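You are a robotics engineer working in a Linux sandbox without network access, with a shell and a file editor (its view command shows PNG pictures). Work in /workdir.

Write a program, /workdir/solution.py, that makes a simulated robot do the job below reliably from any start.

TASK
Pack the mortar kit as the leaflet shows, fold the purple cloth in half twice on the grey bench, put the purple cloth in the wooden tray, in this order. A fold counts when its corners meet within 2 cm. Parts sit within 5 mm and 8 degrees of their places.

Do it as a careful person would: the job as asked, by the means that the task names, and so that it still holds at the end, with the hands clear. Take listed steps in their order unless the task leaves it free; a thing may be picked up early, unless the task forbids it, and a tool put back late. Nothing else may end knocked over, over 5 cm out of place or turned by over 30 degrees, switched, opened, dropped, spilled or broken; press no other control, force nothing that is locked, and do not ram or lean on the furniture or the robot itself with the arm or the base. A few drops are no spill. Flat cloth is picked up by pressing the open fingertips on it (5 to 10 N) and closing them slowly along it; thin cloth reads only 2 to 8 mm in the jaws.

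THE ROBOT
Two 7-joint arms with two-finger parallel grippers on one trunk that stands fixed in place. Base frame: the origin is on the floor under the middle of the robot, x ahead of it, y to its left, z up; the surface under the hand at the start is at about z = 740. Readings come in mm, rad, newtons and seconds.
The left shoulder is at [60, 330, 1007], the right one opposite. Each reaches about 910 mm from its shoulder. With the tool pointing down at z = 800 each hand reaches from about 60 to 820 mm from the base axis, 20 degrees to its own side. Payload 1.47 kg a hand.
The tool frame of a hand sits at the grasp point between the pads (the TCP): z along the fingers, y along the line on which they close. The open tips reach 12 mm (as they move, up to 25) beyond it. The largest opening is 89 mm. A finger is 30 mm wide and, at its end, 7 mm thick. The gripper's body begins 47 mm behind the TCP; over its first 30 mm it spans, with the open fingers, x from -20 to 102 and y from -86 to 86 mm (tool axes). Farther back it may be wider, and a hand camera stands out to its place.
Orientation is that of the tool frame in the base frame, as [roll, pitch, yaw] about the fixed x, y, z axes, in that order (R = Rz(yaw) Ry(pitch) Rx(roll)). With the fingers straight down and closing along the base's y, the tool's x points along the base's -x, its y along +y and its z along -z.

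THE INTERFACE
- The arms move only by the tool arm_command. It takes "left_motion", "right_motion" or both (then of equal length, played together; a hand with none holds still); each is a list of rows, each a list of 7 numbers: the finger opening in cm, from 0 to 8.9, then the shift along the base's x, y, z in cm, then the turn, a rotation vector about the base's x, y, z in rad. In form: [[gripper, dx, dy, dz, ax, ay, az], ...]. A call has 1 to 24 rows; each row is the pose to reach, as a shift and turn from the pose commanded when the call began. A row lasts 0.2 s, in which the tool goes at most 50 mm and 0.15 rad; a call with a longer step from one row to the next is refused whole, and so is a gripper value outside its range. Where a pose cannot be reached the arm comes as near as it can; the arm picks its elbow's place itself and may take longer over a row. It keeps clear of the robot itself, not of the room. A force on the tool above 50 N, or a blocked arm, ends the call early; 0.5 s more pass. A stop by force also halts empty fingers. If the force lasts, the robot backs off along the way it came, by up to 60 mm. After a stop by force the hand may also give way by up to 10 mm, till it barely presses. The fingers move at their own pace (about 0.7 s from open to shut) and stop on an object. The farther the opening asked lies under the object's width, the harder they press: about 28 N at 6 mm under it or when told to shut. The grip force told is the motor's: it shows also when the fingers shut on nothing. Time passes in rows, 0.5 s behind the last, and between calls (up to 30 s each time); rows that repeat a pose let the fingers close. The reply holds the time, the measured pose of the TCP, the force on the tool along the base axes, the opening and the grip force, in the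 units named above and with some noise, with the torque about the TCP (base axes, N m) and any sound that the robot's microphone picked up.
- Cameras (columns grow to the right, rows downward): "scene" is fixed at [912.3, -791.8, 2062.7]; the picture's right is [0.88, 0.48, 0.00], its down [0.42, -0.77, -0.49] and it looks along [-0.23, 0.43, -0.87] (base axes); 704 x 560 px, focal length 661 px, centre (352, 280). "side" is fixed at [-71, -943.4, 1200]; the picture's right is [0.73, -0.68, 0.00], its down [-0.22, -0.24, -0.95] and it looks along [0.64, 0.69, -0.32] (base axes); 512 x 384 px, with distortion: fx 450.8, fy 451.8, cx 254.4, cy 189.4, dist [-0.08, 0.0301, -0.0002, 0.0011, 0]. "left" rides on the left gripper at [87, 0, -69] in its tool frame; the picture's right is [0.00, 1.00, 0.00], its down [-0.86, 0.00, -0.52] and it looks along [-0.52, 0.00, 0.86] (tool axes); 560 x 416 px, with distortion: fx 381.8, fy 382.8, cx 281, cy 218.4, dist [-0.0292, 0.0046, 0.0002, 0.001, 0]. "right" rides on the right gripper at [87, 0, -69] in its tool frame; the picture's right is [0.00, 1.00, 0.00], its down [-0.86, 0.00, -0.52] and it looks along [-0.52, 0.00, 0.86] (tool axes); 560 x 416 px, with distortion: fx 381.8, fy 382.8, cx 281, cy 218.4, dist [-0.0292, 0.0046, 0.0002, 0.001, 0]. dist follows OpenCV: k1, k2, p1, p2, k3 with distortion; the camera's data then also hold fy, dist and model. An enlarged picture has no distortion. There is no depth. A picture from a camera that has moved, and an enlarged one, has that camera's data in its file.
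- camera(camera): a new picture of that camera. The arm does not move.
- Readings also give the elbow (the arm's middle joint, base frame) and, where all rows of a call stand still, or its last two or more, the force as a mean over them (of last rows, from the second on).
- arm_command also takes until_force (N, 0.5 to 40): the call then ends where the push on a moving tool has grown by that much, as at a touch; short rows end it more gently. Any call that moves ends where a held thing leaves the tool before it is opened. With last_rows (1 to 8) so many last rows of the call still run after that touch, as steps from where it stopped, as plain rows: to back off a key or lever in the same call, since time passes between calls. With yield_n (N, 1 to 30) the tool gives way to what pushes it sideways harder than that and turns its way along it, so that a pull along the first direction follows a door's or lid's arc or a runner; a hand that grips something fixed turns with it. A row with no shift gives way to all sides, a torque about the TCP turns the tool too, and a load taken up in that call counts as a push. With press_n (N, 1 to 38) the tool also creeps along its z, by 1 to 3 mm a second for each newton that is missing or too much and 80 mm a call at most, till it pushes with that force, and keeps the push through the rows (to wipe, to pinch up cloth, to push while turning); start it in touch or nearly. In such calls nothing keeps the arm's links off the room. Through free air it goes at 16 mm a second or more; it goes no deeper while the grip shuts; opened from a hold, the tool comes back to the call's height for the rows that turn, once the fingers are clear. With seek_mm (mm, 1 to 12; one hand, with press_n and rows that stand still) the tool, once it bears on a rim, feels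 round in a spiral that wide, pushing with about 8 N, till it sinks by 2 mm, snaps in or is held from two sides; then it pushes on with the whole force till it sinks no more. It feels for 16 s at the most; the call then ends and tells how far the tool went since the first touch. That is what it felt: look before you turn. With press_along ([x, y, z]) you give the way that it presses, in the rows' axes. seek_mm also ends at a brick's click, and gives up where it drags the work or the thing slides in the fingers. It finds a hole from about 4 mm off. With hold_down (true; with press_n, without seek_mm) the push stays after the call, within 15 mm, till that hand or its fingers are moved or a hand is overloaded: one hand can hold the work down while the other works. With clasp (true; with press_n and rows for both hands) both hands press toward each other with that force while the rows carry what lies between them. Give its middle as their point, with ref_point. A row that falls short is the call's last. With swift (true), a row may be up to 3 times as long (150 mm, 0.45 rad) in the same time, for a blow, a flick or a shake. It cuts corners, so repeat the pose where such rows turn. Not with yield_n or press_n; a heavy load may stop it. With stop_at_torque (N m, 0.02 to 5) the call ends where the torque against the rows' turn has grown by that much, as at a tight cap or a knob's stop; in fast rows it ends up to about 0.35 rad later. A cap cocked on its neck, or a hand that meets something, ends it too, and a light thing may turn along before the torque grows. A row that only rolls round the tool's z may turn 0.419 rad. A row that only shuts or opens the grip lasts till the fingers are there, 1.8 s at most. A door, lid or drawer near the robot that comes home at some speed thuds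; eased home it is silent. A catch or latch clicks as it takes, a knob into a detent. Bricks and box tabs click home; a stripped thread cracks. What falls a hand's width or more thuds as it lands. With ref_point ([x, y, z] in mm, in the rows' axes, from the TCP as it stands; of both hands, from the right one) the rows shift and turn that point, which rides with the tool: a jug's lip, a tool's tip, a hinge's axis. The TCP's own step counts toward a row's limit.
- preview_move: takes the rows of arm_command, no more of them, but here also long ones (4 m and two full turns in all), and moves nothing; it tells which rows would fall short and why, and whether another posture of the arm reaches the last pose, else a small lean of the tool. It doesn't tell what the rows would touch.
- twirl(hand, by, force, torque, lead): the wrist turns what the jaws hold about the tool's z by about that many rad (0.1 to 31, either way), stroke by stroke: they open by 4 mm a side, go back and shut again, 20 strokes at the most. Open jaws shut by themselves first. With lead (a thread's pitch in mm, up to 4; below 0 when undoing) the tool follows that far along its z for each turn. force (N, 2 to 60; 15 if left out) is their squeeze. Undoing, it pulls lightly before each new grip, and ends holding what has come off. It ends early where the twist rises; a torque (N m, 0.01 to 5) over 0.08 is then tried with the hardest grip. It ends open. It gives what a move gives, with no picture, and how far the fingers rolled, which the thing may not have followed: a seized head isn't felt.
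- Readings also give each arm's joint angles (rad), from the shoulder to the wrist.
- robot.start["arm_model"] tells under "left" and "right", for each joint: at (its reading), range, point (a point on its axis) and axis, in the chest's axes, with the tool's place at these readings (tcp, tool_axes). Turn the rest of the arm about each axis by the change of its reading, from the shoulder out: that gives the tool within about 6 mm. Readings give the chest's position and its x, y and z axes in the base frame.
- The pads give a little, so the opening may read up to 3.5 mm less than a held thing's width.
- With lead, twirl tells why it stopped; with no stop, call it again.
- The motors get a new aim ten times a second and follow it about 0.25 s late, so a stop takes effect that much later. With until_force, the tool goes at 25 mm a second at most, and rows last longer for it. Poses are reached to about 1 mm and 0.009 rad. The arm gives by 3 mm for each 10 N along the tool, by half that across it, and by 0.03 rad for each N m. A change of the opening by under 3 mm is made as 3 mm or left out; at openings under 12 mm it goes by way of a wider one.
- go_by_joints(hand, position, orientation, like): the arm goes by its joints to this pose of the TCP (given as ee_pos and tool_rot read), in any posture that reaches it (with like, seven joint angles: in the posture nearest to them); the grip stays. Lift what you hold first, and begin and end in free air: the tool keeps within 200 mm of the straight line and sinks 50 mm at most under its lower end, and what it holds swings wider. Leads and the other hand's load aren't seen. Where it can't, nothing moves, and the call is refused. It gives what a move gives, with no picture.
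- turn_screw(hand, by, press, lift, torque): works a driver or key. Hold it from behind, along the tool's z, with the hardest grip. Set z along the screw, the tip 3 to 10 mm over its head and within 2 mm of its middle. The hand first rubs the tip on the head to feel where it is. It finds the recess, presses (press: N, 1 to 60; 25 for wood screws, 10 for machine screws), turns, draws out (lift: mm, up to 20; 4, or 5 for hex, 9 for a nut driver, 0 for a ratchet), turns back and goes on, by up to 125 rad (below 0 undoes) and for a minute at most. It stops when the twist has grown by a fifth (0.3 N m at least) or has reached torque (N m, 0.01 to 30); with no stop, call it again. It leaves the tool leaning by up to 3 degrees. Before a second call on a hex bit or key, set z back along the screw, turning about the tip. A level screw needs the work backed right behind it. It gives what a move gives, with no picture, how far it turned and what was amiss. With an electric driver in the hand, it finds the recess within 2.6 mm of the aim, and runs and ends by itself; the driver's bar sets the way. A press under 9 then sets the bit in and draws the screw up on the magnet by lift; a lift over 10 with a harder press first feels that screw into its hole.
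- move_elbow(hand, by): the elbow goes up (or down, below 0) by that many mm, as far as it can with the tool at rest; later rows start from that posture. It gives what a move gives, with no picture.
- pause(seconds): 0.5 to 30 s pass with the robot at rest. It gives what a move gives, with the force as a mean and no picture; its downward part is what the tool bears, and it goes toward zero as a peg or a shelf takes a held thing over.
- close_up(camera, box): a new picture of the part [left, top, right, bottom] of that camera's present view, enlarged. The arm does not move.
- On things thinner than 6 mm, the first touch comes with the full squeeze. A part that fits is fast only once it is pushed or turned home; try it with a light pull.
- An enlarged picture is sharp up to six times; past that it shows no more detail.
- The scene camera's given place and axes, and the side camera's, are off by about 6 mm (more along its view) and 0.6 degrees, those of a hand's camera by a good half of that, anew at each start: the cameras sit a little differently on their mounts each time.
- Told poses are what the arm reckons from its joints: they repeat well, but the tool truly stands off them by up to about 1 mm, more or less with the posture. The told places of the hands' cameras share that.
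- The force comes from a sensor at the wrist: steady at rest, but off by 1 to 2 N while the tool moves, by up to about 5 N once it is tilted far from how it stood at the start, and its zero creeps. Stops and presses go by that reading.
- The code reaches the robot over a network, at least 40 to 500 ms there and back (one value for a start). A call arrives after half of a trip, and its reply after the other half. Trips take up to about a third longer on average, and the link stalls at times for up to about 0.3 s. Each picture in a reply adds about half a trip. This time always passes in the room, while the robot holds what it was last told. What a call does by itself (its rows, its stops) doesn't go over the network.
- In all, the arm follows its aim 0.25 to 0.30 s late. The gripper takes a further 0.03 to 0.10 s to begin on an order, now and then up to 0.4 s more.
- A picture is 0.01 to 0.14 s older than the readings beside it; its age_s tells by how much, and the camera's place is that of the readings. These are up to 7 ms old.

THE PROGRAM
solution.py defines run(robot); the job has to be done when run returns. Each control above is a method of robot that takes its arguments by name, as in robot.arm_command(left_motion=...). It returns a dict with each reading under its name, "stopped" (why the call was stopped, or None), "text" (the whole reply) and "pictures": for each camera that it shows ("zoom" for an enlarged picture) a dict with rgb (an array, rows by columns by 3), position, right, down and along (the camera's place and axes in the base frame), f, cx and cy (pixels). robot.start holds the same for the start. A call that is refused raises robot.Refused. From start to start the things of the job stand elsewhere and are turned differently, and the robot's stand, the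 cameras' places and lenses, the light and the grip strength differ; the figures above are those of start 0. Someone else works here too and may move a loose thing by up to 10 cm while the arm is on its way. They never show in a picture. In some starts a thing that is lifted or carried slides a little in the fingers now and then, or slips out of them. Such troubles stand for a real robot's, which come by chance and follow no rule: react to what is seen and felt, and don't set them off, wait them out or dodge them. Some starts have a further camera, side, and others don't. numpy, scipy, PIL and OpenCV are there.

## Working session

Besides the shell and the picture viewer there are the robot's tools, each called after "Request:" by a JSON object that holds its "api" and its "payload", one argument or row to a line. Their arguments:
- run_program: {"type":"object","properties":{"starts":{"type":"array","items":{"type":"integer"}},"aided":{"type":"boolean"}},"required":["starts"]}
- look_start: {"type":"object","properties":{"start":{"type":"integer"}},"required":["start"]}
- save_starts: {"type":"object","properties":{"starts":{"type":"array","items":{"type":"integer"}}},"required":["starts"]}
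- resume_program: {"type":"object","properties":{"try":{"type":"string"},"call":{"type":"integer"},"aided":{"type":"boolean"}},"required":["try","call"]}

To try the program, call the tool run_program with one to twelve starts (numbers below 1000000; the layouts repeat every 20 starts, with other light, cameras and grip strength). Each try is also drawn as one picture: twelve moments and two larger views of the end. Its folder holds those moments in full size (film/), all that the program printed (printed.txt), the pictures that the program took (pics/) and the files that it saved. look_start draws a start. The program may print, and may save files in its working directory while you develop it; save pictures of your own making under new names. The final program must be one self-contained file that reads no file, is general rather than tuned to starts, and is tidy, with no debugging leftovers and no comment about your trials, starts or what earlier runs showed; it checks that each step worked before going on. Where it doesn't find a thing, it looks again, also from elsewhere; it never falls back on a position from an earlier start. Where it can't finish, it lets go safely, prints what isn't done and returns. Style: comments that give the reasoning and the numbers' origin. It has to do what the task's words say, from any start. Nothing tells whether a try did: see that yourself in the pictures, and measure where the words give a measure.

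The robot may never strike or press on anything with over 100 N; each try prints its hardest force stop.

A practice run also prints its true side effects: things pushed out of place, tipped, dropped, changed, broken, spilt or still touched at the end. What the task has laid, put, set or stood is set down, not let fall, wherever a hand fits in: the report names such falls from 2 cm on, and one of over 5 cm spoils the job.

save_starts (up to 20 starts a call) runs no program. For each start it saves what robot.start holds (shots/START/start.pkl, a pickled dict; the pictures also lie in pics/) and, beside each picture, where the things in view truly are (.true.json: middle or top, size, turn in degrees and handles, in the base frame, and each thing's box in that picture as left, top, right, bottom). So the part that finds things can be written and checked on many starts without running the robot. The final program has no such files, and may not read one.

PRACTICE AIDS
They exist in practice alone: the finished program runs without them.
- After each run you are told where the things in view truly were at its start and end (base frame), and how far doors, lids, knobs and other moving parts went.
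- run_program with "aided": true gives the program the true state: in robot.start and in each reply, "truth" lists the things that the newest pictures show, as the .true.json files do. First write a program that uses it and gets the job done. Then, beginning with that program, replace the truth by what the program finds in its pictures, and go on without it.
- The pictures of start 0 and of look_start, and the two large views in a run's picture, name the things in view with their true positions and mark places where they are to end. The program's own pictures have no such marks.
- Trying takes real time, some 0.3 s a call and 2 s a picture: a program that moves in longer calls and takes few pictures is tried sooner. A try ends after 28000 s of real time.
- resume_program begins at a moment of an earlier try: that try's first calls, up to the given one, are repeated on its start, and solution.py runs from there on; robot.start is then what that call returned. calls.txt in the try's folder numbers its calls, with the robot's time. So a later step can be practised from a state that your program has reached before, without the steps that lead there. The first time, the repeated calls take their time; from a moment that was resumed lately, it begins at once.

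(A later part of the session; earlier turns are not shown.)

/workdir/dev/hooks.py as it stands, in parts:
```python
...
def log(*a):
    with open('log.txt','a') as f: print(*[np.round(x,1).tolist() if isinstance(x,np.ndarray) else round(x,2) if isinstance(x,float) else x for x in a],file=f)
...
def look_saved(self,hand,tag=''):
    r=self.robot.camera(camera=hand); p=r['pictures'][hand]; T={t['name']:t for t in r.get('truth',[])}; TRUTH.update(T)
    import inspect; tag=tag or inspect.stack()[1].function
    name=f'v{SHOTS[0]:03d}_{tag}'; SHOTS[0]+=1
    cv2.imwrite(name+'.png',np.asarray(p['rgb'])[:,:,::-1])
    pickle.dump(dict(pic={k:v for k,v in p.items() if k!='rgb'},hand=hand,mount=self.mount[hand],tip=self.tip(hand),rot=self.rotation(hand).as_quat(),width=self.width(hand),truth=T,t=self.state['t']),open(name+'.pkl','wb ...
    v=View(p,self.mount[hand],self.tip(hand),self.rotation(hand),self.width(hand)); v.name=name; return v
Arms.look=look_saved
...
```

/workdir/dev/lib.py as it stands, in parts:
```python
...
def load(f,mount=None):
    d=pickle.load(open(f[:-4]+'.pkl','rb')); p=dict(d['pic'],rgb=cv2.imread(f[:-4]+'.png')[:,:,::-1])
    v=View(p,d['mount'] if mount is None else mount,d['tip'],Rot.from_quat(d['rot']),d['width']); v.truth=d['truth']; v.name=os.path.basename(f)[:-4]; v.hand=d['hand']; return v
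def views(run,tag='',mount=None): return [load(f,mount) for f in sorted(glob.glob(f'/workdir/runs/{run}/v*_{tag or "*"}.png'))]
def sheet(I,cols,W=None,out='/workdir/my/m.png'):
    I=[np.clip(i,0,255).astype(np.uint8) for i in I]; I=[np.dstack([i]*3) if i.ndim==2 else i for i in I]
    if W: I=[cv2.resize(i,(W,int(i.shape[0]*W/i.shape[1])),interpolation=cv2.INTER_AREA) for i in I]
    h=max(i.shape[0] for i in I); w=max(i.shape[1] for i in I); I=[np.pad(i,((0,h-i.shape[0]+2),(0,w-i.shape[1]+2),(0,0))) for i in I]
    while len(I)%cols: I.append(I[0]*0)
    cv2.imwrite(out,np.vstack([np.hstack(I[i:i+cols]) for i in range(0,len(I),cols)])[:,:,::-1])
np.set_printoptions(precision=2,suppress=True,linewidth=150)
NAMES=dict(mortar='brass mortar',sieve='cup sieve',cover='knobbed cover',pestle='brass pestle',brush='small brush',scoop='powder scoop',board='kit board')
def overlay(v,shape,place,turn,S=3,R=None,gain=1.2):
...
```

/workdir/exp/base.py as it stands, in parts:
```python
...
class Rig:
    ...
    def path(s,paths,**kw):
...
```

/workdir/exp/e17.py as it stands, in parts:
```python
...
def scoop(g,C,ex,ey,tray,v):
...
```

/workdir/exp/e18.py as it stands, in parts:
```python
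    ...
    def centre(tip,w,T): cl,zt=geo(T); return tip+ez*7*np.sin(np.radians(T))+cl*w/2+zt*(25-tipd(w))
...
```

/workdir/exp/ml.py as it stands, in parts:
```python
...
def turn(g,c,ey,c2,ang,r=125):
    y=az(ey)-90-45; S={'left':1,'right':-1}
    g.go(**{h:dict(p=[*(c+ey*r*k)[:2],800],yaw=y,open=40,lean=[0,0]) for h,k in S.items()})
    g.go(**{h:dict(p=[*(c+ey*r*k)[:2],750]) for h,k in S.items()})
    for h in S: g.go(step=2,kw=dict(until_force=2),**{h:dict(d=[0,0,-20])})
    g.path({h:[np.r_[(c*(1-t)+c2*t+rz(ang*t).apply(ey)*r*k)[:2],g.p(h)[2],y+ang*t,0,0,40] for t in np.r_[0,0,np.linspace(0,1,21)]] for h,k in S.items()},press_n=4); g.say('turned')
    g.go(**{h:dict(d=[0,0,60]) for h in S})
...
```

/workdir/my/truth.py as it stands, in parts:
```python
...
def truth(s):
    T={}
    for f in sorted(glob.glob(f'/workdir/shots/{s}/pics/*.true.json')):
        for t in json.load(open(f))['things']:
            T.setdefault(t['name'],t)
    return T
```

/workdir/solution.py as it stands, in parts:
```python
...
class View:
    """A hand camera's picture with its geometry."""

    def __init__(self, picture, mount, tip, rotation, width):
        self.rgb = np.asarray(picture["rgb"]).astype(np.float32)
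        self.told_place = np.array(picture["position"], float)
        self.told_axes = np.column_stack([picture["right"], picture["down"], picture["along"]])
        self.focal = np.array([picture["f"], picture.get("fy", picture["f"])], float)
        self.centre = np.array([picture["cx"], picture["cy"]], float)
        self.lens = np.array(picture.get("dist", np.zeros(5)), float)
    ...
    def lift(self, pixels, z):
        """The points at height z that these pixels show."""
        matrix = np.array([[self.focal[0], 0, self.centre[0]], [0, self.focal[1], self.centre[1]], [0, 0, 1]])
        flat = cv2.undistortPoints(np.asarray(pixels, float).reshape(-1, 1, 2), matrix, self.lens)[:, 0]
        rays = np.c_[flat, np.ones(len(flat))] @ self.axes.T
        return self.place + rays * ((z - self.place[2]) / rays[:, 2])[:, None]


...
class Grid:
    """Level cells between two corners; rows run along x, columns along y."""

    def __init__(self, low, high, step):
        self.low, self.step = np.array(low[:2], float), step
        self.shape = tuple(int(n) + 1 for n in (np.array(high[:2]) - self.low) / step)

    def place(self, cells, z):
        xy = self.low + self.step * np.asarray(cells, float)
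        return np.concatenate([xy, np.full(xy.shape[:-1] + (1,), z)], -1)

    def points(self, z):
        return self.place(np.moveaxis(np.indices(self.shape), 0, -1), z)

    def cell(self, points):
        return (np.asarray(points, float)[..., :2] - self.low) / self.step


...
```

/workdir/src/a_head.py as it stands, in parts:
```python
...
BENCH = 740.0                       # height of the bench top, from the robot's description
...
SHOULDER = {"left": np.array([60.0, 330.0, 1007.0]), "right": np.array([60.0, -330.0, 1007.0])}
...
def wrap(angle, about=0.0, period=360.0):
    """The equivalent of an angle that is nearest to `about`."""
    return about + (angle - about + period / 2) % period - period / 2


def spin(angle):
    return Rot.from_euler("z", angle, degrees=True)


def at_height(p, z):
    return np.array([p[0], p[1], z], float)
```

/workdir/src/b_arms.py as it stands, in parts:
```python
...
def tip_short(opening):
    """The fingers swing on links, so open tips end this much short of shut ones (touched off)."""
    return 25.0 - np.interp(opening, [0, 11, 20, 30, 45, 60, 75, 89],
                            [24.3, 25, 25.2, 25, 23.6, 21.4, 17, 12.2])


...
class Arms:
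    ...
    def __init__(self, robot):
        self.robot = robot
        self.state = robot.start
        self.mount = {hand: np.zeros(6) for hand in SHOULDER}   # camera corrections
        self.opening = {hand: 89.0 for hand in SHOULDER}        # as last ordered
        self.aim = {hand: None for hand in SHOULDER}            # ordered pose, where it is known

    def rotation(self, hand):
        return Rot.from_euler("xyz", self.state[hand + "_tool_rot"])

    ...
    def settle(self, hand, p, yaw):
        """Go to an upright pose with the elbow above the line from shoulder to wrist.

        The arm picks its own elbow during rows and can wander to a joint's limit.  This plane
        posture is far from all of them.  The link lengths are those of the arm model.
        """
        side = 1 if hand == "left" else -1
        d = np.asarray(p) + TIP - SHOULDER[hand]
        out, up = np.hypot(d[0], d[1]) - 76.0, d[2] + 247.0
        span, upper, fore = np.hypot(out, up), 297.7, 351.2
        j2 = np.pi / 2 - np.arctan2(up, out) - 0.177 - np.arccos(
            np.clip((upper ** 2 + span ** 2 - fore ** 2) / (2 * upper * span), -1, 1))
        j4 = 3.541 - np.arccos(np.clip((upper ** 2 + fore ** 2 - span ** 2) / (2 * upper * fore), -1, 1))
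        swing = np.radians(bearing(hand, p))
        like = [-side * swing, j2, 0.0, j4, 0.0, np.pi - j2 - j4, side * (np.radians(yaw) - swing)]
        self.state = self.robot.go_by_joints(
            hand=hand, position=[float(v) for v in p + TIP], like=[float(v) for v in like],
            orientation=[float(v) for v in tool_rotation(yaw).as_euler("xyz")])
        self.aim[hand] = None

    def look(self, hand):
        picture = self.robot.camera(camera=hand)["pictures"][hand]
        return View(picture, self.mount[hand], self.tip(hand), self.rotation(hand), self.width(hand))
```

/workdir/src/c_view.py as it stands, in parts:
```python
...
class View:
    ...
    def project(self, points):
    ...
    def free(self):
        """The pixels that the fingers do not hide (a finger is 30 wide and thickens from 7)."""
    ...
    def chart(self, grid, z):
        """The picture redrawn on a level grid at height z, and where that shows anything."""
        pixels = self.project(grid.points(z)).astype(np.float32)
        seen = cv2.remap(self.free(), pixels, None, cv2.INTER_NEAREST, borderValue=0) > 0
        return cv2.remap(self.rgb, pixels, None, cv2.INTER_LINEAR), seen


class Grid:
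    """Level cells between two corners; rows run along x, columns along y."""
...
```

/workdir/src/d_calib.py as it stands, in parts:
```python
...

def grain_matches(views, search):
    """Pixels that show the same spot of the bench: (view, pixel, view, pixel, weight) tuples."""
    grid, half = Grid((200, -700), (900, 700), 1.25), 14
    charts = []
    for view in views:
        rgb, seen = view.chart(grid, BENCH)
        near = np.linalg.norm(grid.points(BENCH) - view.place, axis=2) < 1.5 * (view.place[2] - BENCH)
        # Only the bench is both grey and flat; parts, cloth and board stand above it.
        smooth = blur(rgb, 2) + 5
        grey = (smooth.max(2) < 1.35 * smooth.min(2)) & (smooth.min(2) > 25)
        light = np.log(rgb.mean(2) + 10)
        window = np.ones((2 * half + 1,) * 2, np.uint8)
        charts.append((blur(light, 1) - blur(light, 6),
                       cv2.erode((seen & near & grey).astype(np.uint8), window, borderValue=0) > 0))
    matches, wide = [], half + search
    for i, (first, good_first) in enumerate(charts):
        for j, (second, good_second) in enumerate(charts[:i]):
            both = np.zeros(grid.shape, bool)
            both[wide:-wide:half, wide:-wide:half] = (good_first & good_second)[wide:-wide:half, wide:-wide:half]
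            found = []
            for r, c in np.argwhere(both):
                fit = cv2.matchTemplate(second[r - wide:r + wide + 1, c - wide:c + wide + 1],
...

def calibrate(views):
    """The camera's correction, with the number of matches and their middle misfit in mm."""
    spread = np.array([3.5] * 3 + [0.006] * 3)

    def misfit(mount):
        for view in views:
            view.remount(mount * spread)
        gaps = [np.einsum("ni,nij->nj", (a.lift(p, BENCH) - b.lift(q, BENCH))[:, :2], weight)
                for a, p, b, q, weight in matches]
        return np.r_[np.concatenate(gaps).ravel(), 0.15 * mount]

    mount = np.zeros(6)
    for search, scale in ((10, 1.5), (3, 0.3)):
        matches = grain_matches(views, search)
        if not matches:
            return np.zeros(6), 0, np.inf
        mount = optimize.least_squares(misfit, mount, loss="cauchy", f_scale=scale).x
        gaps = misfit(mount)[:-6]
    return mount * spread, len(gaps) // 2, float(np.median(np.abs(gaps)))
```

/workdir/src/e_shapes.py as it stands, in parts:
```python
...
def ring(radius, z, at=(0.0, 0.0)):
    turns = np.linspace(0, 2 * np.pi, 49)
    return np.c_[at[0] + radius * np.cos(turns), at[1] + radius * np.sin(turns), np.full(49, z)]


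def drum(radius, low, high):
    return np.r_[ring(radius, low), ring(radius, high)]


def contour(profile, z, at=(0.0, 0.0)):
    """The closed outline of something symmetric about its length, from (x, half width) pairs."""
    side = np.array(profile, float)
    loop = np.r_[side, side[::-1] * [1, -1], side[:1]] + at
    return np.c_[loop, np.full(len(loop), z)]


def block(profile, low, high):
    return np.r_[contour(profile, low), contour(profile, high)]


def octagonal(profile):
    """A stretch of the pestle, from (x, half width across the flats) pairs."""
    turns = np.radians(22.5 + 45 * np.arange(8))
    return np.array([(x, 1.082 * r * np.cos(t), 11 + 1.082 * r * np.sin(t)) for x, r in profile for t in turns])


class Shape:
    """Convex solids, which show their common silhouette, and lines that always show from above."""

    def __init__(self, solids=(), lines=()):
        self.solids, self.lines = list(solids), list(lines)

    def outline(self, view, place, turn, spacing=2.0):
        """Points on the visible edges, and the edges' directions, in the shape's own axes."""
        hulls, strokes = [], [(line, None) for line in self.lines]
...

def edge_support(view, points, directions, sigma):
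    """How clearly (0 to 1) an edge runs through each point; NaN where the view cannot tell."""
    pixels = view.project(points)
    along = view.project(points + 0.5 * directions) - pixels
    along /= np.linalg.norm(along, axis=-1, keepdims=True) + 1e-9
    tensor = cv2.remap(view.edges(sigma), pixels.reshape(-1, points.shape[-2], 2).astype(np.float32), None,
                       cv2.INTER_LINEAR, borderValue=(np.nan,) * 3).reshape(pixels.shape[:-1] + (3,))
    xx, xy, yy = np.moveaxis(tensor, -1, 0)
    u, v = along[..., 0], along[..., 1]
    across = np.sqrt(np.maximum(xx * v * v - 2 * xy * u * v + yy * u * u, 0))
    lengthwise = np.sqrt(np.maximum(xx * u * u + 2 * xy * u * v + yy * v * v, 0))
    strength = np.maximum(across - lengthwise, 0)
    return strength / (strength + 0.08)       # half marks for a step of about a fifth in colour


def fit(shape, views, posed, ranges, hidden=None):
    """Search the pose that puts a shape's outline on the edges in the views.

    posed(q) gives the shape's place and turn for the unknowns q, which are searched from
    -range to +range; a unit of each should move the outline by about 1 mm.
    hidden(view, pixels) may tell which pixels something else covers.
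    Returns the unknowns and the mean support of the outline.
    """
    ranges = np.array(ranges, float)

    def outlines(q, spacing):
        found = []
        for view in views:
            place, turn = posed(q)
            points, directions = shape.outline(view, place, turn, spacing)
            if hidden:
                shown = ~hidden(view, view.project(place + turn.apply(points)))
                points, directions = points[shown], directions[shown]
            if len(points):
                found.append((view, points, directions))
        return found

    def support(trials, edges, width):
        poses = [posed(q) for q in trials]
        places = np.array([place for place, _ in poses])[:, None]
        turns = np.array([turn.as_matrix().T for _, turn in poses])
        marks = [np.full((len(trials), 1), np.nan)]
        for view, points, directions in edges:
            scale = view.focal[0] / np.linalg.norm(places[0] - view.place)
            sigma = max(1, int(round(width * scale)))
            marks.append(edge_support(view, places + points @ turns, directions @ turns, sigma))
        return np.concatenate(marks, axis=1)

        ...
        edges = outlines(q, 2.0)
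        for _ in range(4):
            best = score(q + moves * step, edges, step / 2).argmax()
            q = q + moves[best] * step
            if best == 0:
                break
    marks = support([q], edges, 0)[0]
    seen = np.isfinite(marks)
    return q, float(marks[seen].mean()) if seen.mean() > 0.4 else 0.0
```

```bash
cd /workdir; grep -m3 "mortar" runs/031_start22/log.txt | cut -c1-150; grep -m3 cover runs/031_start25/log.txt | cut -c1-150; grep -m3 cover runs/031_start31/log.txt | cut -c1-150; python3 - <<'E'
import pickle,glob
for s,n,tag in ((22,'brass mortar','mortar'),(25,'knobbed cover','cover'),(31,'knobbed cover','cover'),(30,'cup sieve','sieve')):
    for f in sorted(glob.glob(f'runs/031_start{s}/v*{tag}-*.pkl'))[:3]:
        d=pickle.load(open(f,'rb')); print(f[9:],d['t'],d['tip'].round(),d['truth'].get(n,{}).get('centre'))
E
```

```text
mortar [-0.3, 0.7, 0.0] 0.63
  grip mortar rel [34.3, -88.5, 3.4] [330.0, 84.0, 762.0] yaw 18.0 tilt 0 [740.0, 785.0] w 45.6 F [-0.1, 0.3, -0.1] t 58.6
  lift mortar rel [34.8, -88.6, -34.6] [330.0, 84.0, 762.0] yaw 18.0 tilt 0 [740.0, 785.0] w 45.6 F [0.0, -0.1, 0.0] t 60.3
cover [0.1, 0.0, 0.0] 0.58
  grip cover rel [-41.4, 77.1, -1.1] [340.0, 595.0, 754.0] yaw -45.0 tilt 0 [740.0, 769.0] w 8.0 F [-0.1, 0.1, 0.2] t 87.8
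  lift cover rel [-40.8, 76.5, -39.5] [340.0, 595.0, 754.0] yaw -45.0 tilt 0 [740.0, 769.0] w 8.0 F [0.1, 0.3, 0.0] t 89.3
cover [-0.9, -0.5, 0.0] 0.59
  grip cover rel [3.6, 55.8, -1.2] [497.0, 224.0, 754.0] yaw 76.0 tilt 0 [740.0, 769.0] w 8.8 F [-0.2, -0.1, 0.0] t 91.9
  lift cover rel [3.9, 55.6, -39.2] [497.0, 224.0, 754.0] yaw 76.0 tilt 0 [740.0, 769.0] w 8.8 F [0.1, -0.2, -0.4] t 93.5
start22/v011_mortar-hover.pkl 54.7 [296. 182. 830.] [296.0, 172.0, 762.0]
start22/v012_mortar-grip.pkl 58.6 [296. 172. 759.] [330.0, 84.0, 762.0]
start22/v013_mortar-lift.pkl 60.3 [295. 173. 797.] [330.0, 84.0, 762.0]
start25/v027_cover-hover.pkl 84.1 [381. 529. 813.] [381.0, 518.0, 754.0]
start25/v028_cover-grip.pkl 87.8 [381. 518. 755.] [340.0, 595.0, 754.0]
start25/v029_cover-lift.pkl 89.3 [381. 518. 794.] [340.0, 595.0, 754.0]
start31/v023_cover-hover.pkl 88.2 [494. 179. 814.] [494.0, 169.0, 754.0]
start31/v024_cover-grip.pkl 91.9 [493. 168. 755.] [497.0, 224.0, 754.0]
start31/v025_cover-lift.pkl 93.5 [493. 168. 793.] [497.0, 224.0, 754.0]
start30/v017_sieve-hover.pkl 68.2 [356. 322. 813.] [373.0, 360.0, 754.0]
start30/v018_sieve-hover.pkl 70.3 [373. 370. 813.] [375.0, 364.0, 754.0]
```

```bash
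cd /workdir
cat > /tmp/a.py <<'E'
exec(open('/workdir/dev/lib.py').read())
I=[]
spots=dict(mortar=('mortar',[(25.5,0,45),(-25.5,0,45),(0,25.5,45),(0,-25.5,45)]),pestle=('pestle',[(0,0,18),(42,0,22),(-42,0,22)]),cover=('cover',[(20,0,12),(-20,0,12),(0,20,12)]),scoop=('scoop',[(25,0,14),(-30,0,4)]),blue=('brush',[(43,0,14)]),tan=('brush',[(0,0,14)]),sieve=('sieve',[(24,0,28),(-24,0,28)]),board=('board',[(-70,-40,28),(80,10,28),(0,25,28)]),green=('board',[(-20,-9,23),(0,-62,23)]))
R={}
for s in range(22,32):
    r=f'031_start{s}'; W=[]
    for v in views(r,'s[lr]'):
        g=Grid((300,-600),(700,560),4); im,seen=v.chart(g,740); p=np.log(im[seen]+8); ch=np.c_[p[:,0]-p[:,1],p[:,2]-p[:,1]]
        H,e1,e2=np.histogram2d(*ch.T,bins=40,range=[[-.4,.4]]*2); H=ndimage.gaussian_filter(H,1); i,j=np.unravel_index(H.argmax(),H.shape); w=np.array([e1[i],e2[j]])+.01; 
        k=np.linalg.norm(ch-w,axis=1)<.06; L=np.median(p[k,1]); W.append(np.r_[w,np.exp(L)/100])
        def add(n,P):
            px=v.project(P).round().astype(int)
            for u,y in px:
                if 3<u<557 and 3<y<413 and v.free()[y,u]:
                    c=np.log(v.rgb[y-1:y+2,u-1:u+2].mean((0,1))+8); R.setdefault(n,[]).append([c[0]-c[1]-w[0],c[2]-c[1]-w[1],c[1]-L])
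        for n,(k,P) in spots.items():
            t=v.truth.get(NAMES[k])
            if t: add(n,at_height(t['centre'],740)+spin(t['yaw']).apply(P))
        t=v.truth.get('purple cloth')
        if t: C=np.array(t['own_corners']); add('purple',C.mean(0)+np.array([[0,0,0],[80,50,0],[-80,-50,0]]))
        t=v.truth.get('wooden tray')
        if t: add('tray',at_height(t['centre'],745)+np.array([[0,0,0],[50,50,0],[-50,-50,0]]))
    W=np.array(W); print(s,W[:5].mean(0),np.ptp(W[:5],axis=0),W[5:].mean(0),np.ptp(W[5:],axis=0))
    I.append(views(r,'sr')[4].rgb)
for n,a in R.items(): print(n,len(a),*np.percentile(a,[2,50,98],axis=0).T)
sheet(I,4,420)
E
python3 /tmp/a.py
```

```text
22 [-0.03 -0.06  1.39] [0.   0.02 0.35] [-0.07 -0.05  1.22] [0.  0.  0.4]
23 [-0.04 -0.02  1.47] [0.02 0.02 0.17] [-0.05 -0.02  1.31] [0.02 0.02 0.4 ]
24 [-0.01 -0.11  1.29] [0.   0.   0.36] [ 0.01 -0.11  1.16] [0.   0.02 0.33]
25 [-0.01 -0.05  1.39] [0.   0.02 0.35] [-0.05 -0.04  1.3 ] [0.   0.02 0.38]
26 [ 0.01 -0.09  1.5 ] [0.   0.02 0.3 ] [ 0.05 -0.13  1.37] [0.   0.02 0.32]
27 [ 0.01 -0.07  1.29] [0.   0.02 0.31] [-0.01 -0.08  1.39] [0.   0.02 0.42]
28 [-0.09  0.01  1.38] [0.   0.02 0.28] [-0.03 -0.04  1.17] [0.   0.02 0.43]
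29 [-0.02 -0.05  1.24] [0.02 0.   0.29] [-0.01 -0.07  1.34] [0.   0.02 0.17]
30 [-0.03 -0.09  1.41] [0.   0.02 0.23] [-0.05 -0.07  1.23] [0.   0.02 0.43]
31 [-0.05 -0.05  1.29] [0.   0.   0.13] [-0.04 -0.07  1.24] [0.02 0.02 0.29]
tray 92 [0.14 0.18 0.21] [-0.38 -0.31 -0.26] [0.12 0.27 0.45]
cover 134 [0.2  0.27 0.31] [-0.53 -0.45 -0.24] [-0.27  0.08  0.26]
scoop 129 [0.09 0.15 0.2 ] [-0.45 -0.3  -0.17] [-0.36  0.21  0.53]
purple 167 [0.56 0.58 0.6 ] [0.35 0.37 0.39] [-0.74 -0.57 -0.37]
mortar 125 [0.01 0.23 0.58] [-1.73 -0.85 -0.02] [-1.1  -0.2   0.53]
blue 49 [-0.51 -0.39 -0.08] [0.23 0.44 0.51] [-0.28 -0.06  0.43]
tan 46 [0.09 0.12 0.13] [-0.28 -0.22 -0.18] [0.16 0.35 0.53]
pestle 123 [0.01 0.22 0.27] [-1.28 -0.93 -0.04] [-0.43 -0.16  0.68]
sieve 93 [-0.02  0.    0.04] [-0.22 -0.09  0.09] [-0.85  0.15  0.74]
board 133 [0.23 0.3  0.34] [-0.41 -0.31 -0.2 ] [-0.55 -0.28 -0.1 ]
green 90 [-0.23 -0.21 -0.19] [-0.17 -0.15 -0.13] [-0.49 -0.36 -0.28]
```

View /workdir/my/m.png

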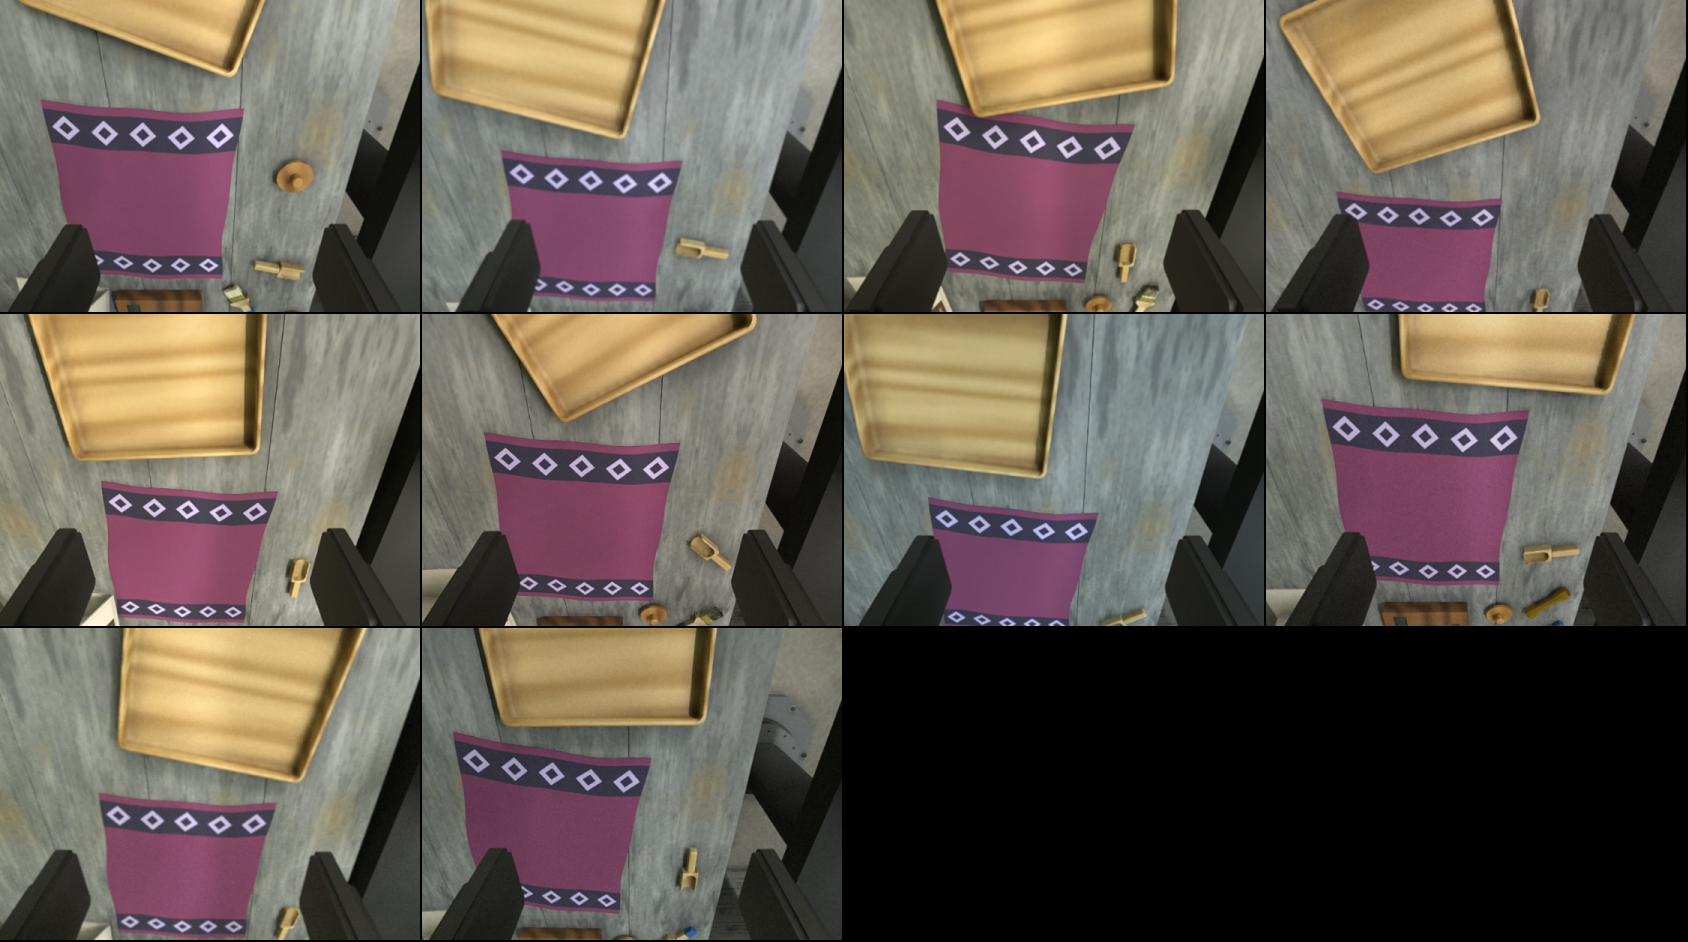

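```bash
cd /workdir
cat > src/c_view.py <<'E'
# ---------------------------------------------------------------------------- pictures

def blur(image, sigma):
    return cv2.GaussianBlur(image.astype(np.float32), (0, 0), sigma)


def tint(rgb):
    """Redness and blueness, log(R/G) and log(B/G), which shade hardly changes."""
    log = np.log(rgb + 8)
    return log[..., 0] - log[..., 1], log[..., 2] - log[..., 1]


def edge_tensor(rgb, sigma):
    """Products (rows-rows, rows-columns, columns-columns) of the colour gradient.

    Logarithms make it independent of the light.  Hue counts double, as shadows change it little.
    """
    log = np.log(blur(rgb, sigma) + 15)
    mean = log.mean(axis=2, keepdims=True)
    down, right = np.gradient((mean + 2 * (log - mean)) * sigma / np.sqrt(3), axis=(0, 1))
    return np.dstack([(down * down).sum(2), (down * right).sum(2), (right * right).sum(2)]).astype(np.float32)


def saturate(strength):
    """An edge's worth from 0 to 1; a step of a fifth in brightness gets half marks."""
    return strength / (strength + 0.08)


class Grid:
    """Level cells between two corners; rows run along x, columns along y."""

    def __init__(self, low, high, step):
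        self.low, self.step = np.array(low[:2], float), step
        self.shape = tuple(int(n) + 1 for n in (np.array(high[:2]) - self.low) / step)

    def place(self, cells, z):
        xy = self.low + self.step * np.asarray(cells, float)
        return np.concatenate([xy, np.full(xy.shape[:-1] + (1,), z)], -1)

    def points(self, z):
        return self.place(np.moveaxis(np.indices(self.shape), 0, -1), z)

    def cell(self, points):
        return (np.asarray(points, float)[..., :2] - self.low) / self.step


class Camera:
    """What has been learnt about a hand's camera."""

    def __init__(self):
        self.mount = np.zeros(6)    # shift (mm) and turn (rad) from the told place, in its own axes
        self.white = np.ones(3)     # the colour in which it shows the grey bench


class View:
    """A hand camera's picture with its geometry."""

    def __init__(self, picture, camera, tip, rotation, width):
        self.raw = np.asarray(picture["rgb"]).astype(np.float32)
        self.told_place = np.array(picture["position"], float)
        self.told_axes = np.column_stack([picture["right"], picture["down"], picture["along"]])
        self.focal = np.array([picture["f"], picture.get("fy", picture["f"])], float)
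        self.centre = np.array([picture["cx"], picture["cy"]], float)
        self.lens = np.array(picture.get("dist", np.zeros(5)), float)
        self.tip, self.rotation, self.width = tip, rotation, width
        self.correct(camera)

    def remount(self, mount):
        self.place = self.told_place + self.told_axes @ mount[:3]
        self.axes = self.told_axes @ Rot.from_rotvec(mount[3:]).as_matrix()

    def correct(self, camera):
        self.remount(camera.mount)
        self.rgb = (self.raw / camera.white).astype(np.float32)
        self.tensors = {}
        # The pixels that the fingers do not hide; a finger is 30 wide and thickens from 7.
        outline = np.array([(15, -1, 0), (15, 8, 0), (-15, -1, 0), (-15, 8, 0), (15, 16, -22),
                            (-15, -1, -60), (15, -1, -60), (15, 22, -60)], float)
        fingers = [self.tip + self.rotation.apply(
            (outline + [0, self.width / 2, -tip_short(self.width)]) * [1, side, 1]) for side in (-1, 1)]
        self.free = np.ones(self.raw.shape[:2], np.uint8)
        self.hide(fingers)

    def hide(self, solids):
        """Disregard what these convex solids cover."""
        for solid in solids:
            hull = cv2.convexHull(self.project(solid).astype(np.int32))
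            cv2.fillConvexPoly(self.free, hull, 0)
            cv2.polylines(self.free, [hull], True, 0, 5)
        self.tensors = {}

    def project(self, points):
        c = (np.asarray(points, float) - self.place) @ self.axes
        # Clipping keeps points far outside the view from folding back in through the lens terms.
        x, y = np.moveaxis(np.clip(c[..., :2] / np.maximum(c[..., 2:], 1.0), -1.6, 1.6), -1, 0)
        k1, k2, p1, p2, k3 = self.lens
        r2 = x * x + y * y
        radial = 1 + r2 * (k1 + r2 * (k2 + r2 * k3))
        bent = np.stack([x * radial + 2 * p1 * x * y + p2 * (r2 + 2 * x * x),
                         y * radial + p1 * (r2 + 2 * y * y) + 2 * p2 * x * y], -1)
        return bent * self.focal + self.centre

    def lift(self, pixels, z):
        """The points at height z that these pixels show."""
        matrix = np.array([[self.focal[0], 0, self.centre[0]], [0, self.focal[1], self.centre[1]], [0, 0, 1]])
        flat = cv2.undistortPoints(np.asarray(pixels, float).reshape(-1, 1, 2), matrix, self.lens)[:, 0]
        rays = np.c_[flat, np.ones(len(flat))] @ self.axes.T
        return self.place + rays * ((z - self.place[2]) / rays[:, 2])[:, None]

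    def edges(self, sigma):
        if sigma not in self.tensors:
            self.tensors[sigma] = edge_tensor(self.rgb, sigma)
            self.tensors[sigma][self.free == 0] = np.nan
        return self.tensors[sigma]

    def chart(self, grid, z):
        """The picture redrawn on a level grid at height z, and the cells that it shows well."""
        points, height = grid.points(z), self.place[2] - z
        pixels = self.project(points).astype(np.float32)
        seen = cv2.remap(self.free, pixels, None, cv2.INTER_NEAREST, borderValue=0) > 0
        seen &= np.linalg.norm(points - self.place, axis=2) < 1.7 * height
        smooth = blur(self.rgb, 0.3 * grid.step * self.focal[0] / height)
        return cv2.remap(smooth, pixels, None, cv2.INTER_LINEAR, borderMode=cv2.BORDER_REPLICATE), seen


E
python3 - <<'E'
s=open('src/b_arms.py').read()
s=s.replace("        self.mount = {hand: np.zeros(6) for hand in SHOULDER}   # camera corrections\n","        self.camera = {hand: Camera() for hand in SHOULDER}\n")
s=s.replace("View(picture, self.mount[hand],","View(picture, self.camera[hand],")
open('src/b_arms.py','w').write(s)

s=open('src/d_calib.py').read()
s=s.replace("def grain_matches(views, search):",'''def bench_colour(views):
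    """The commonest greyish colour in views of the bench, scaled to leave green as it is."""
    charts = [view.chart(Grid((300, -600), (750, 560), 5.0), BENCH) for view in views]
    tints = np.column_stack(tint(np.concatenate([rgb[seen] for rgb, seen in charts])))
    counts, *edges = np.histogram2d(*tints.T, bins=40, range=[[-0.4, 0.4]] * 2)
    peak = np.unravel_index(blur(counts, 1).argmax(), counts.shape)
    near = np.linalg.norm(tints - [edges[0][peak[0]], edges[1][peak[1]]], axis=1) < 0.08
    red, blue = np.median(tints[near], axis=0)
    return np.exp([red, 0, blue])


def grain_matches(views, search):''')
s=s.replace("""        near = np.linalg.norm(grid.points(BENCH) - view.place, axis=2) < 1.5 * (view.place[2] - BENCH)
""","").replace("(seen & near & grey)","(seen & grey)").replace("1.35 * smooth.min(2)","1.25 * smooth.min(2)")
a=s.index("def calibrate(views):")
s=s[:a]+'''def calibrate(camera, views):
    """Learn a camera's colour cast and mounting error from views at different turns of the wrist."""
    spread = np.array([3.5] * 3 + [0.006] * 3)

    def misfit(mount):
        for view in views:
            view.remount(mount * spread)
        gaps = [np.einsum("ni,nij->nj", (a.lift(p, BENCH) - b.lift(q, BENCH))[:, :2], weight)
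                for a, p, b, q, weight in matches]
        return np.r_[np.concatenate(gaps).ravel(), 0.15 * mount]

    camera.white = camera.white * bench_colour(views)
    for search, scale in ((10, 1.5), (3, 0.3)):
        for view in views:
            view.correct(camera)
        matches = grain_matches(views, search)
        if sum(len(match[1]) for match in matches) >= 40:
            camera.mount = spread * optimize.least_squares(
                misfit, camera.mount / spread, loss="cauchy", f_scale=scale).x
    for view in views:
        view.correct(camera)


'''
open('src/d_calib.py','w').write(s)

s=open('src/e_shapes.py').read()
s=s.replace("""    xx, xy, yy = np.moveaxis(tensor, -1, 0)""","""    yy, xy, xx = np.moveaxis(tensor, -1, 0)""")
s=s.replace("""    strength = np.maximum(across - lengthwise, 0)
    return strength / (strength + 0.08)       # half marks for a step of about a fifth in colour
""","""    return saturate(np.maximum(across - lengthwise, 0))
""")
s=s.replace("def fit(shape, views, posed, ranges, hidden=None):","def fit(shape, views, posed, ranges):").replace("    hidden(view, pixels) may tell which pixels something else covers.\n","")
a=s.index("    def outlines(q, spacing):"); b=s.index("    def support(trials")
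s=s[:a]+'''    def outlines(q, spacing):
        return [(view, *shape.outline(view, *posed(q), spacing)) for view in views]

'''+s[b:]
s=s.replace("marks = [np.full((len(trials), 1), np.nan)]","marks = []")
s=s.replace("""    return q, float(marks[seen].mean()) if seen.mean() > 0.4 else 0.0""","""    return q, float(marks[seen].mean()) if seen.mean() > 0.25 / len(views) else 0.0""")
a=s.index("class Shape:"); b=s.index("def edge_support")
s=s[:a]+'''def dotted(line, spacing):
    """Evenly spaced points on a line, and its direction at each."""
    way = np.r_[0, np.cumsum(np.linalg.norm(np.diff(line, axis=0), axis=1) + 1e-6)]
    stops = np.arange(spacing / 2, way[-1], spacing)
    leg = np.searchsorted(way, stops) - 1
    along = (line[leg + 1] - line[leg]) / (way[leg + 1] - way[leg])[:, None]
    return line[leg] + along * (stops - way[leg])[:, None], along


class Shape:
    """A rigid thing's looks.

    plan: level outlines, the outermost first, by which it is spotted from afar.
    solids: convex pieces, which show their common silhouette.
    lines: edges that show from anywhere above.
    colour(redness, blueness): whether a pixel may belong to it.
    period: the turn after which it looks the same; 0 for a round thing.
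    """

    def __init__(self, plan, solids, lines, colour, period):
        self.plan, self.solids, self.lines, self.colour, self.period = plan, solids, lines, colour, period
        self.low, self.high = np.min(np.concatenate(plan), 0), np.max(np.concatenate(plan + solids + lines), 0)
        self.radius = np.linalg.norm(plan[0][:, :2], axis=1).max()
        cells = Grid(self.low, self.high, 4.0).points(plan[0][0, 2]).reshape(-1, 3)
        border = plan[0][:, :2].astype(np.float32)
        self.inside = cells[[cv2.pointPolygonTest(border, (x, y), True) > 2 for x, y, _ in cells]]

    def outline(self, view, place, turn, spacing=2.0):
        """Points on the visible edges, and the edges' directions, in the shape's own axes."""
        strokes, hulls = [dotted(line, spacing) for line in self.lines], []
        for solid in self.solids:
            pixels = view.project(place + turn.apply(solid)).astype(np.float32)
            order = cv2.convexHull(pixels, returnPoints=False)[:, 0]
            hulls.append((pixels[order], solid[np.r_[order, order[0]]]))
        for own, (_, border) in enumerate(hulls):
            points, along = dotted(border, spacing)
            keep = np.ones(len(points), bool)
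            for other, _ in hulls[:own] + hulls[own + 1:]:
                keep &= np.array([cv2.pointPolygonTest(other, (u, v), True)
                                  for u, v in view.project(place + turn.apply(points))]) < -0.5
            strokes.append((points[keep], along[keep]))
        return tuple(np.concatenate(column) for column in zip(*strokes))

    def colour_share(self, views, place, turn):
        """How much of what the views show inside the outline has the right colour."""
        marks = []
        for view in views:
            pixels = view.project(place + turn.apply(self.inside)).astype(np.float32)[None]
            shown = cv2.remap(view.free, pixels, None, cv2.INTER_NEAREST, borderValue=0) > 0
            marks += list(self.colour(*tint(cv2.remap(view.rgb, pixels, None, cv2.INTER_LINEAR)[shown])))
        return float(np.mean(marks)) if marks else 0.0


def spot(shape, views, grid, base, count=3):
    """The likeliest places and turns of a shape that stands at height base, by template matching."""
    maps, cover = np.zeros(grid.shape + (3,), np.float32), np.zeros(grid.shape + (1,), np.float32)
    for view in views:
        rgb, seen = view.chart(grid, base + shape.plan[0][0, 2])
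        seen = ndimage.binary_erosion(seen, iterations=2)[..., None]
        xx, xy, yy = np.moveaxis(edge_tensor(rgb, 1), -1, 0)
        size = np.hypot(xx - yy, 2 * xy) + 1e-9
        worth = saturate(np.sqrt(size)) / size
        # An edge's normal is held as the cosine and sine of twice its angle, so its sign is of no account.
        maps += seen * np.dstack([(xx - yy) * worth, 2 * xy * worth, shape.colour(*tint(rgb))])
        cover += seen
    maps = cv2.split(maps / np.maximum(cover, 1))
    half = int(shape.radius / grid.step) + 2
    points, along = (np.concatenate(column) for column in zip(*[dotted(line, 1.0) for line in shape.plan]))

    def correlate(image, where, weights):
        kernel = np.zeros((2 * half + 1,) * 2, np.float32)
        np.add.at(kernel, tuple(np.round(where[:, :2].T / grid.step).astype(int) + half), weights / len(where))
        return cv2.filter2D(image, -1, kernel, borderType=cv2.BORDER_CONSTANT)

    best, best_yaw = np.zeros(grid.shape), np.zeros(grid.shape)
    # From one turn to the next the shape's far end moves by three cells.
    for yaw in np.arange(0, max(shape.period, 1), np.degrees(3 * grid.step / shape.radius)):
        where, angle = spin(yaw).apply(points), 2 * (np.arctan2(along[:, 1], along[:, 0]) + np.radians(yaw))
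        edges = correlate(maps[0], where, -np.cos(angle)) + correlate(maps[1], where, -np.sin(angle))
        score = edges * correlate(maps[2], spin(yaw).apply(shape.inside), 1.0)
        best_yaw[score > best] = yaw
        best = np.maximum(best, score)
    peaks = np.argwhere((best == ndimage.maximum_filter(best, 9)) & (best > 0.05))
    peaks = sorted(map(tuple, peaks), key=lambda cell: -best[cell])[:count]
    return [(grid.place(cell, base), best_yaw[cell]) for cell in peaks]


'''+s[b:]
open('src/e_shapes.py','w').write(s)
E
cat > src/f_things.py <<'E'
# ---------------------------------------------------------------------------- the things
# Long parts lie along their own x, with the handle toward +x.  The board's x runs toward the
# pockets' handle ends and its y from the scoop's pocket toward the pestle's.  Colours are
# redness and blueness against the grey bench, with wide margins round the measured ones.

def brass(red, blue):       # measured (0.23, -0.9); paler in a highlight, duller in deep shade
    return (blue < -0.3) & (red > -0.05) & (red < -0.55 * blue)


def orange(red, blue):      # the cover (0.27, -0.45)
    return (red > 0.17) & (red < 0.42) & (blue < -0.2) & (blue > -0.65)


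def pale_wood(red, blue):   # the scoop (0.15, -0.3) and the tray (0.18, -0.31)
    return (red > 0.05) & (red < 0.27) & (blue < -0.14) & (blue > -0.58)


def steel(red, blue):       # the sieve (0, -0.09)
    return (np.abs(red) < 0.09) & (blue < 0.15) & (blue > -0.3)


def brush_colour(red, blue):    # pale wood, ferrule and bristles, and a blue end (-0.39, 0.44)
    return ((red > -0.08) & (red < 0.2) & (blue < -0.06) & (blue > -0.65)) | ((red < -0.15) & (blue > 0.15))


def board_colour(red, blue):    # brown (0.3, -0.31) with green floors (-0.21, -0.15)
    return ((red > 0.2) & (blue < -0.12) & (blue > -0.52)) | ((red < -0.12) & (blue < 0))


BOARD_TOP = 28.0
PESTLE_HEAD = np.array([(20, 7.3), (36.5, 11), (48, 11), (52.3, 8.7), (55, 2)])
BRUSH_TOP = [(-11, 21), (-3.5, 21), (9.5, 9), (53.5, 9)]
SCOOP_HOLLOW = contour([(-48, 12), (-13, 12), (-6, 8), (-4.5, 0)], 17)[:-1]
BOARD_LINES = [
    contour([(-106.3, 88), (106.3, 88)], BOARD_TOP),
    ring(30.7, BOARD_TOP, (-66.6, 49.6)),
    contour([(-57.1, 13.2), (57.1, 13.2)], BOARD_TOP, (37.5, 52.6)),
    contour([(-57.3, 22.3), (9.2, 22.3), (9.2, 10.7), (57.3, 10.7)], BOARD_TOP, (8.0, -9.3)),
    contour([(-51.7, 16.7), (1.7, 16.7), (1.7, 8.7), (51.7, 8.7)], BOARD_TOP, (17.5, -62.3))]
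TRAY_RIM = [(-130, 104), (-127, 110), (-121, 112.5), (121, 112.5), (127, 110), (130, 104)]
SHAPES = {
    "board": Shape(BOARD_LINES, [], BOARD_LINES, board_colour, 360),
    "tray": Shape([contour(TRAY_RIM, 28)], [block(TRAY_RIM, 0, 28)], [], pale_wood, 180),
    "mortar": Shape([ring(28, 45), ring(23, 45)], [drum(28, 1, 45)], [ring(28, 45), ring(23.3, 45)], brass, 0),
    "sieve": Shape([ring(28, 28), ring(18.5, 28)], [drum(28, 13, 28)],
                   [ring(28, 28), ring(19.3, 28), ring(18, 26.5)], steel, 0),
    "cover": Shape([ring(28, 12)], [drum(28, 7, 12.5)], [ring(7, 29)], orange, 0),
    "pestle": Shape([contour(np.r_[PESTLE_HEAD[::-1] * [-1, 1], PESTLE_HEAD], 11)],
                    [octagonal(PESTLE_HEAD), octagonal(PESTLE_HEAD * [-1, 1]), octagonal([(-21, 7.3), (21, 7.3)])],
                    [], brass, 180),
    "brush": Shape([contour([(-53.5, 14.5), (-11, 15), *BRUSH_TOP], 11)],
                   [block([(9, 9), (53.5, 9)], 1, 13), block(BRUSH_TOP[:3], 0, 14),
                    block([(-53.5, 14.5), (-10, 15)], 2, 12)], [contour(BRUSH_TOP, 14)], brush_colour, 360),
    "scoop": Shape([contour([(-49, 15), (0, 15), (0, 7), (50, 7)], 12)],
                   [block([(-49, 15), (0, 15)], 2, 16), block([(-1, 7), (50, 7)], 2, 13)],
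                   [SCOOP_HOLLOW], pale_wood, 360),
}


class Thing:
    """Where a thing stands, and how well that fits the pictures."""

    def __init__(self, name, place, yaw, score=1.0):
        self.name, self.shape, self.place, self.yaw, self.score = name, SHAPES[name], place, yaw, score

    def world(self, points):
        return self.place + spin(self.yaw).apply(points)

    def own(self, points):
        return spin(-self.yaw).apply(points - self.place)

    def refitted(self, views, reach, rise=0.0):
        """The best pose in the views within reach of this one; rise frees the height as well."""
        degrees = np.degrees(1 / self.shape.radius)

        def posed(q):
            return self.place + q[:3], spin(self.yaw + q[3] * degrees)

        q, score = fit(self.shape, views, posed, [reach, reach, rise, reach if self.shape.period else 0])
        share = self.shape.colour_share(views, *posed(q))
        return Thing(self.name, self.place + q[:3], self.yaw + q[3] * degrees, score * min(1.0, share / 0.7))


def candidates(name, views, low, high, base=BENCH):
    """Fitted poses of a thing between two corners, the best first."""
    shape = SHAPES[name]
    grid = Grid(np.array(low[:2]) - shape.radius, np.array(high[:2]) + shape.radius, 2.0 if shape.radius < 80 else 3.0)
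    found = [Thing(name, place, yaw).refitted(views, 4.0) for place, yaw in spot(shape, views, grid, base)]
    return sorted(found, key=lambda thing: -thing.score)


E
rm src/f_kit.py
python3 - <<'E'
s=open('dev/hooks.py').read()
s=s.replace("mount=self.mount[hand],","mount=self.camera[hand].mount,white=self.camera[hand].white,").replace("View(p,self.mount[hand],","View(p,self.camera[hand],")
open('dev/hooks.py','w').write(s)
s=open('dev/lib.py').read()
s=s.replace("    v=View(p,d['mount'] if mount is None else mount,","    cam=Camera(); cam.mount=d['mount']; cam.white=d.get('white',cam.white)\n    v=View(p,cam if mount is None else mount,").replace("board='kit board'","board='kit board',tray='wooden tray'")
s+='''
def cams(run):
    f=f'/tmp/cam_{run}.pkl'
    if not os.path.exists(f):
        C={}
        for h in 'lr': c=Camera(); calibrate(c,views(run,'s'+h)); C[h]=(c.mount,c.white)
        pickle.dump(C,open(f,'wb'))
    o={}
    for h,(m,w) in pickle.load(open(f,'rb')).items(): o[h]=Camera(); o[h].mount=m; o[h].white=w
    return o
'''
open('dev/lib.py','w').write(s)
E
cat > /tmp/a.py <<'E'
exec(open('/workdir/dev/lib.py').read())
import time
for s in map(int,sys.argv[1:]):
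    r=f'031_start{s}'; C=cams(r); V=views(r,'sl',C['l']); R=views(r,'sr',C['r']); T={}
    for v in V+R: T.update(v.truth)
    o=f'{s}'; t0=time.time()
    for n in SHAPES:
        t=T[NAMES[n]]; c=candidates(n,R if n=='tray' else V,(230,-600 if n=='tray' else -320),(760,-100 if n=='tray' else 640))
        err=[np.linalg.norm((k.place-t['centre'])[:2])+(abs(wrap(k.yaw-t['yaw'],0,k.shape.period)) if k.shape.period else 0) for k in c]
        o+=f' |{n[:3]} {err[0]:.0f} {c[0].score:.2f} {max([k.score for k,e in zip(c,err) if e>8]+[0]):.2f}' if c else f' |{n} none'
    print(o,round(time.time()-t0))
E
(OMP_NUM_THREADS=1 python3 /tmp/a.py 22 23 24 25 26 & OMP_NUM_THREADS=1 python3 /tmp/a.py 27 28 29 30 31; wait) 2>&1 | sort
```

```text
                                          ~~~~~~~~~~~~~~^^^^^^^^^^^^^^^^^^^^^^^^^
                         ~~~~~~~^^^^^^^^^^^^^^^^^^^^^^
                     ~~~~~~~~~~^^^^^^^^^^^^^^^^^^^^^^^^^^^^^^^^^^^^^^^^^^^^^^^^^^^^^^^^^^^^^^^^^^^^^^^^^^^^^^^^^^^^^^^^^^^^
                 ~~~~~~~~~~~~^^^^^^^^^^^^^^^^^^^^^^^^^^^^^^^^^^^^^^^^^^^^^^^^^^^^^^^^^^
               ~~~^^^^^^^^^^^^^^^^^^^^^^^^^^^^^^^^^^^^^^^^^^^^^^^^^^^^^^^^^^^^^^^^^^^^^^^^^^^^^^^^^^^
               ~~~~~^^^^^^^^^^^^^^^^^^^^^^^^^^^^^^^^^^^^^^^^^^^^^
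             ~~~~~~~~~~~~~~~~~~~~~~~~~~~~~~~~^^^^^^^^^^^^
    found = [Thing(name, place, yaw).refitted(views, 4.0) for place, yaw in spot(shape, views, grid, base)]
    marks.append(edge_support(view, places + points @ turns, directions @ turns, sigma))
    q = trials[score(trials, outlines(0 * ranges, 4.0), step / 2).argmax()]
    q, score = fit(self.shape, views, posed, [reach, reach, rise, reach if self.shape.period else 0])
    return np.nan_to_num(support(trials, edges, width), nan=0.25).mean(axis=1)
    t=T[NAMES[n]]; c=candidates(n,R if n=='tray' else V,(230,-600 if n=='tray' else -320),(760,-100 if n=='tray' else 640))
    tensor = cv2.remap(view.edges(sigma), pixels.reshape(-1, points.shape[-2], 2).astype(np.float32), None,
  File "/tmp/a.py", line 8, in <module>
  File "/workdir/src/e_shapes.py", line 123, in edge_support
  File "/workdir/src/e_shapes.py", line 152, in support
  File "/workdir/src/e_shapes.py", line 156, in score
  File "/workdir/src/e_shapes.py", line 162, in fit
  File "/workdir/src/f_things.py", line 79, in refitted
  File "/workdir/src/f_things.py", line 88, in candidates
22 |boa 0 0.60 0.25 |tra 92 0.56 0.56 |mor 0 0.68 0.00 |sie 1 0.64 0.14 |cov 1 0.53 0.16 |pes 1 0.72 0.25 |bru 0 0.53 0.40 |sco 1 0.53 0.29 14
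27 |boa 2 0.59 0.25 |tra 93 0.59 0.59 |mor 1 0.68 0.12 |sie 1 0.65 0.12 |cov 2 0.59 0.15 |pes 1 0.71 0.37 |bru 2 0.53 0.32 |sco 4 0.54 0.29 16
28 |boa 2 0.59 0.27 |tra 91 0.59 0.59 |mor 1 0.62 0.19 |sie 1 0.60 0.12 |cov 1 0.58 0.14 |pes 1 0.69 0.48 |bru 1 0.53 0.32 |sco 0 0.52 0.38 13
29 |boa 1 0.61 0.26 |tra 90 0.56 0.56 |mor 1 0.67 0.20 |sie 1 0.65 0.15 |cov 1 0.57 0.16 |pes 2 0.68 0.20 |bru 2 0.49 0.37 |sco 3 0.57 0.25 13
30 |boa 1 0.60 0.22 |tra 91 0.55 0.55 |mor 0 0.62 0.12 |sie 0 0.58 0.20 |cov 0 0.57 0.14 |pes 1 0.72 0.51 |bru 2 0.49 0.37 |sco 2 0.49 0.40 15
31 |boa 2 0.56 0.23 |tra 93 0.58 0.58 |mor 1 0.64 0.15 |sie 1 0.61 0.22 |cov 1 0.57 0.19 |pes 1 0.70 0.49 |bru 2 0.49 0.30 |sco 2 0.54 0.49 14
Traceback (most recent call last):
ValueError: cannot reshape array of size 0 into shape (0,2)
```

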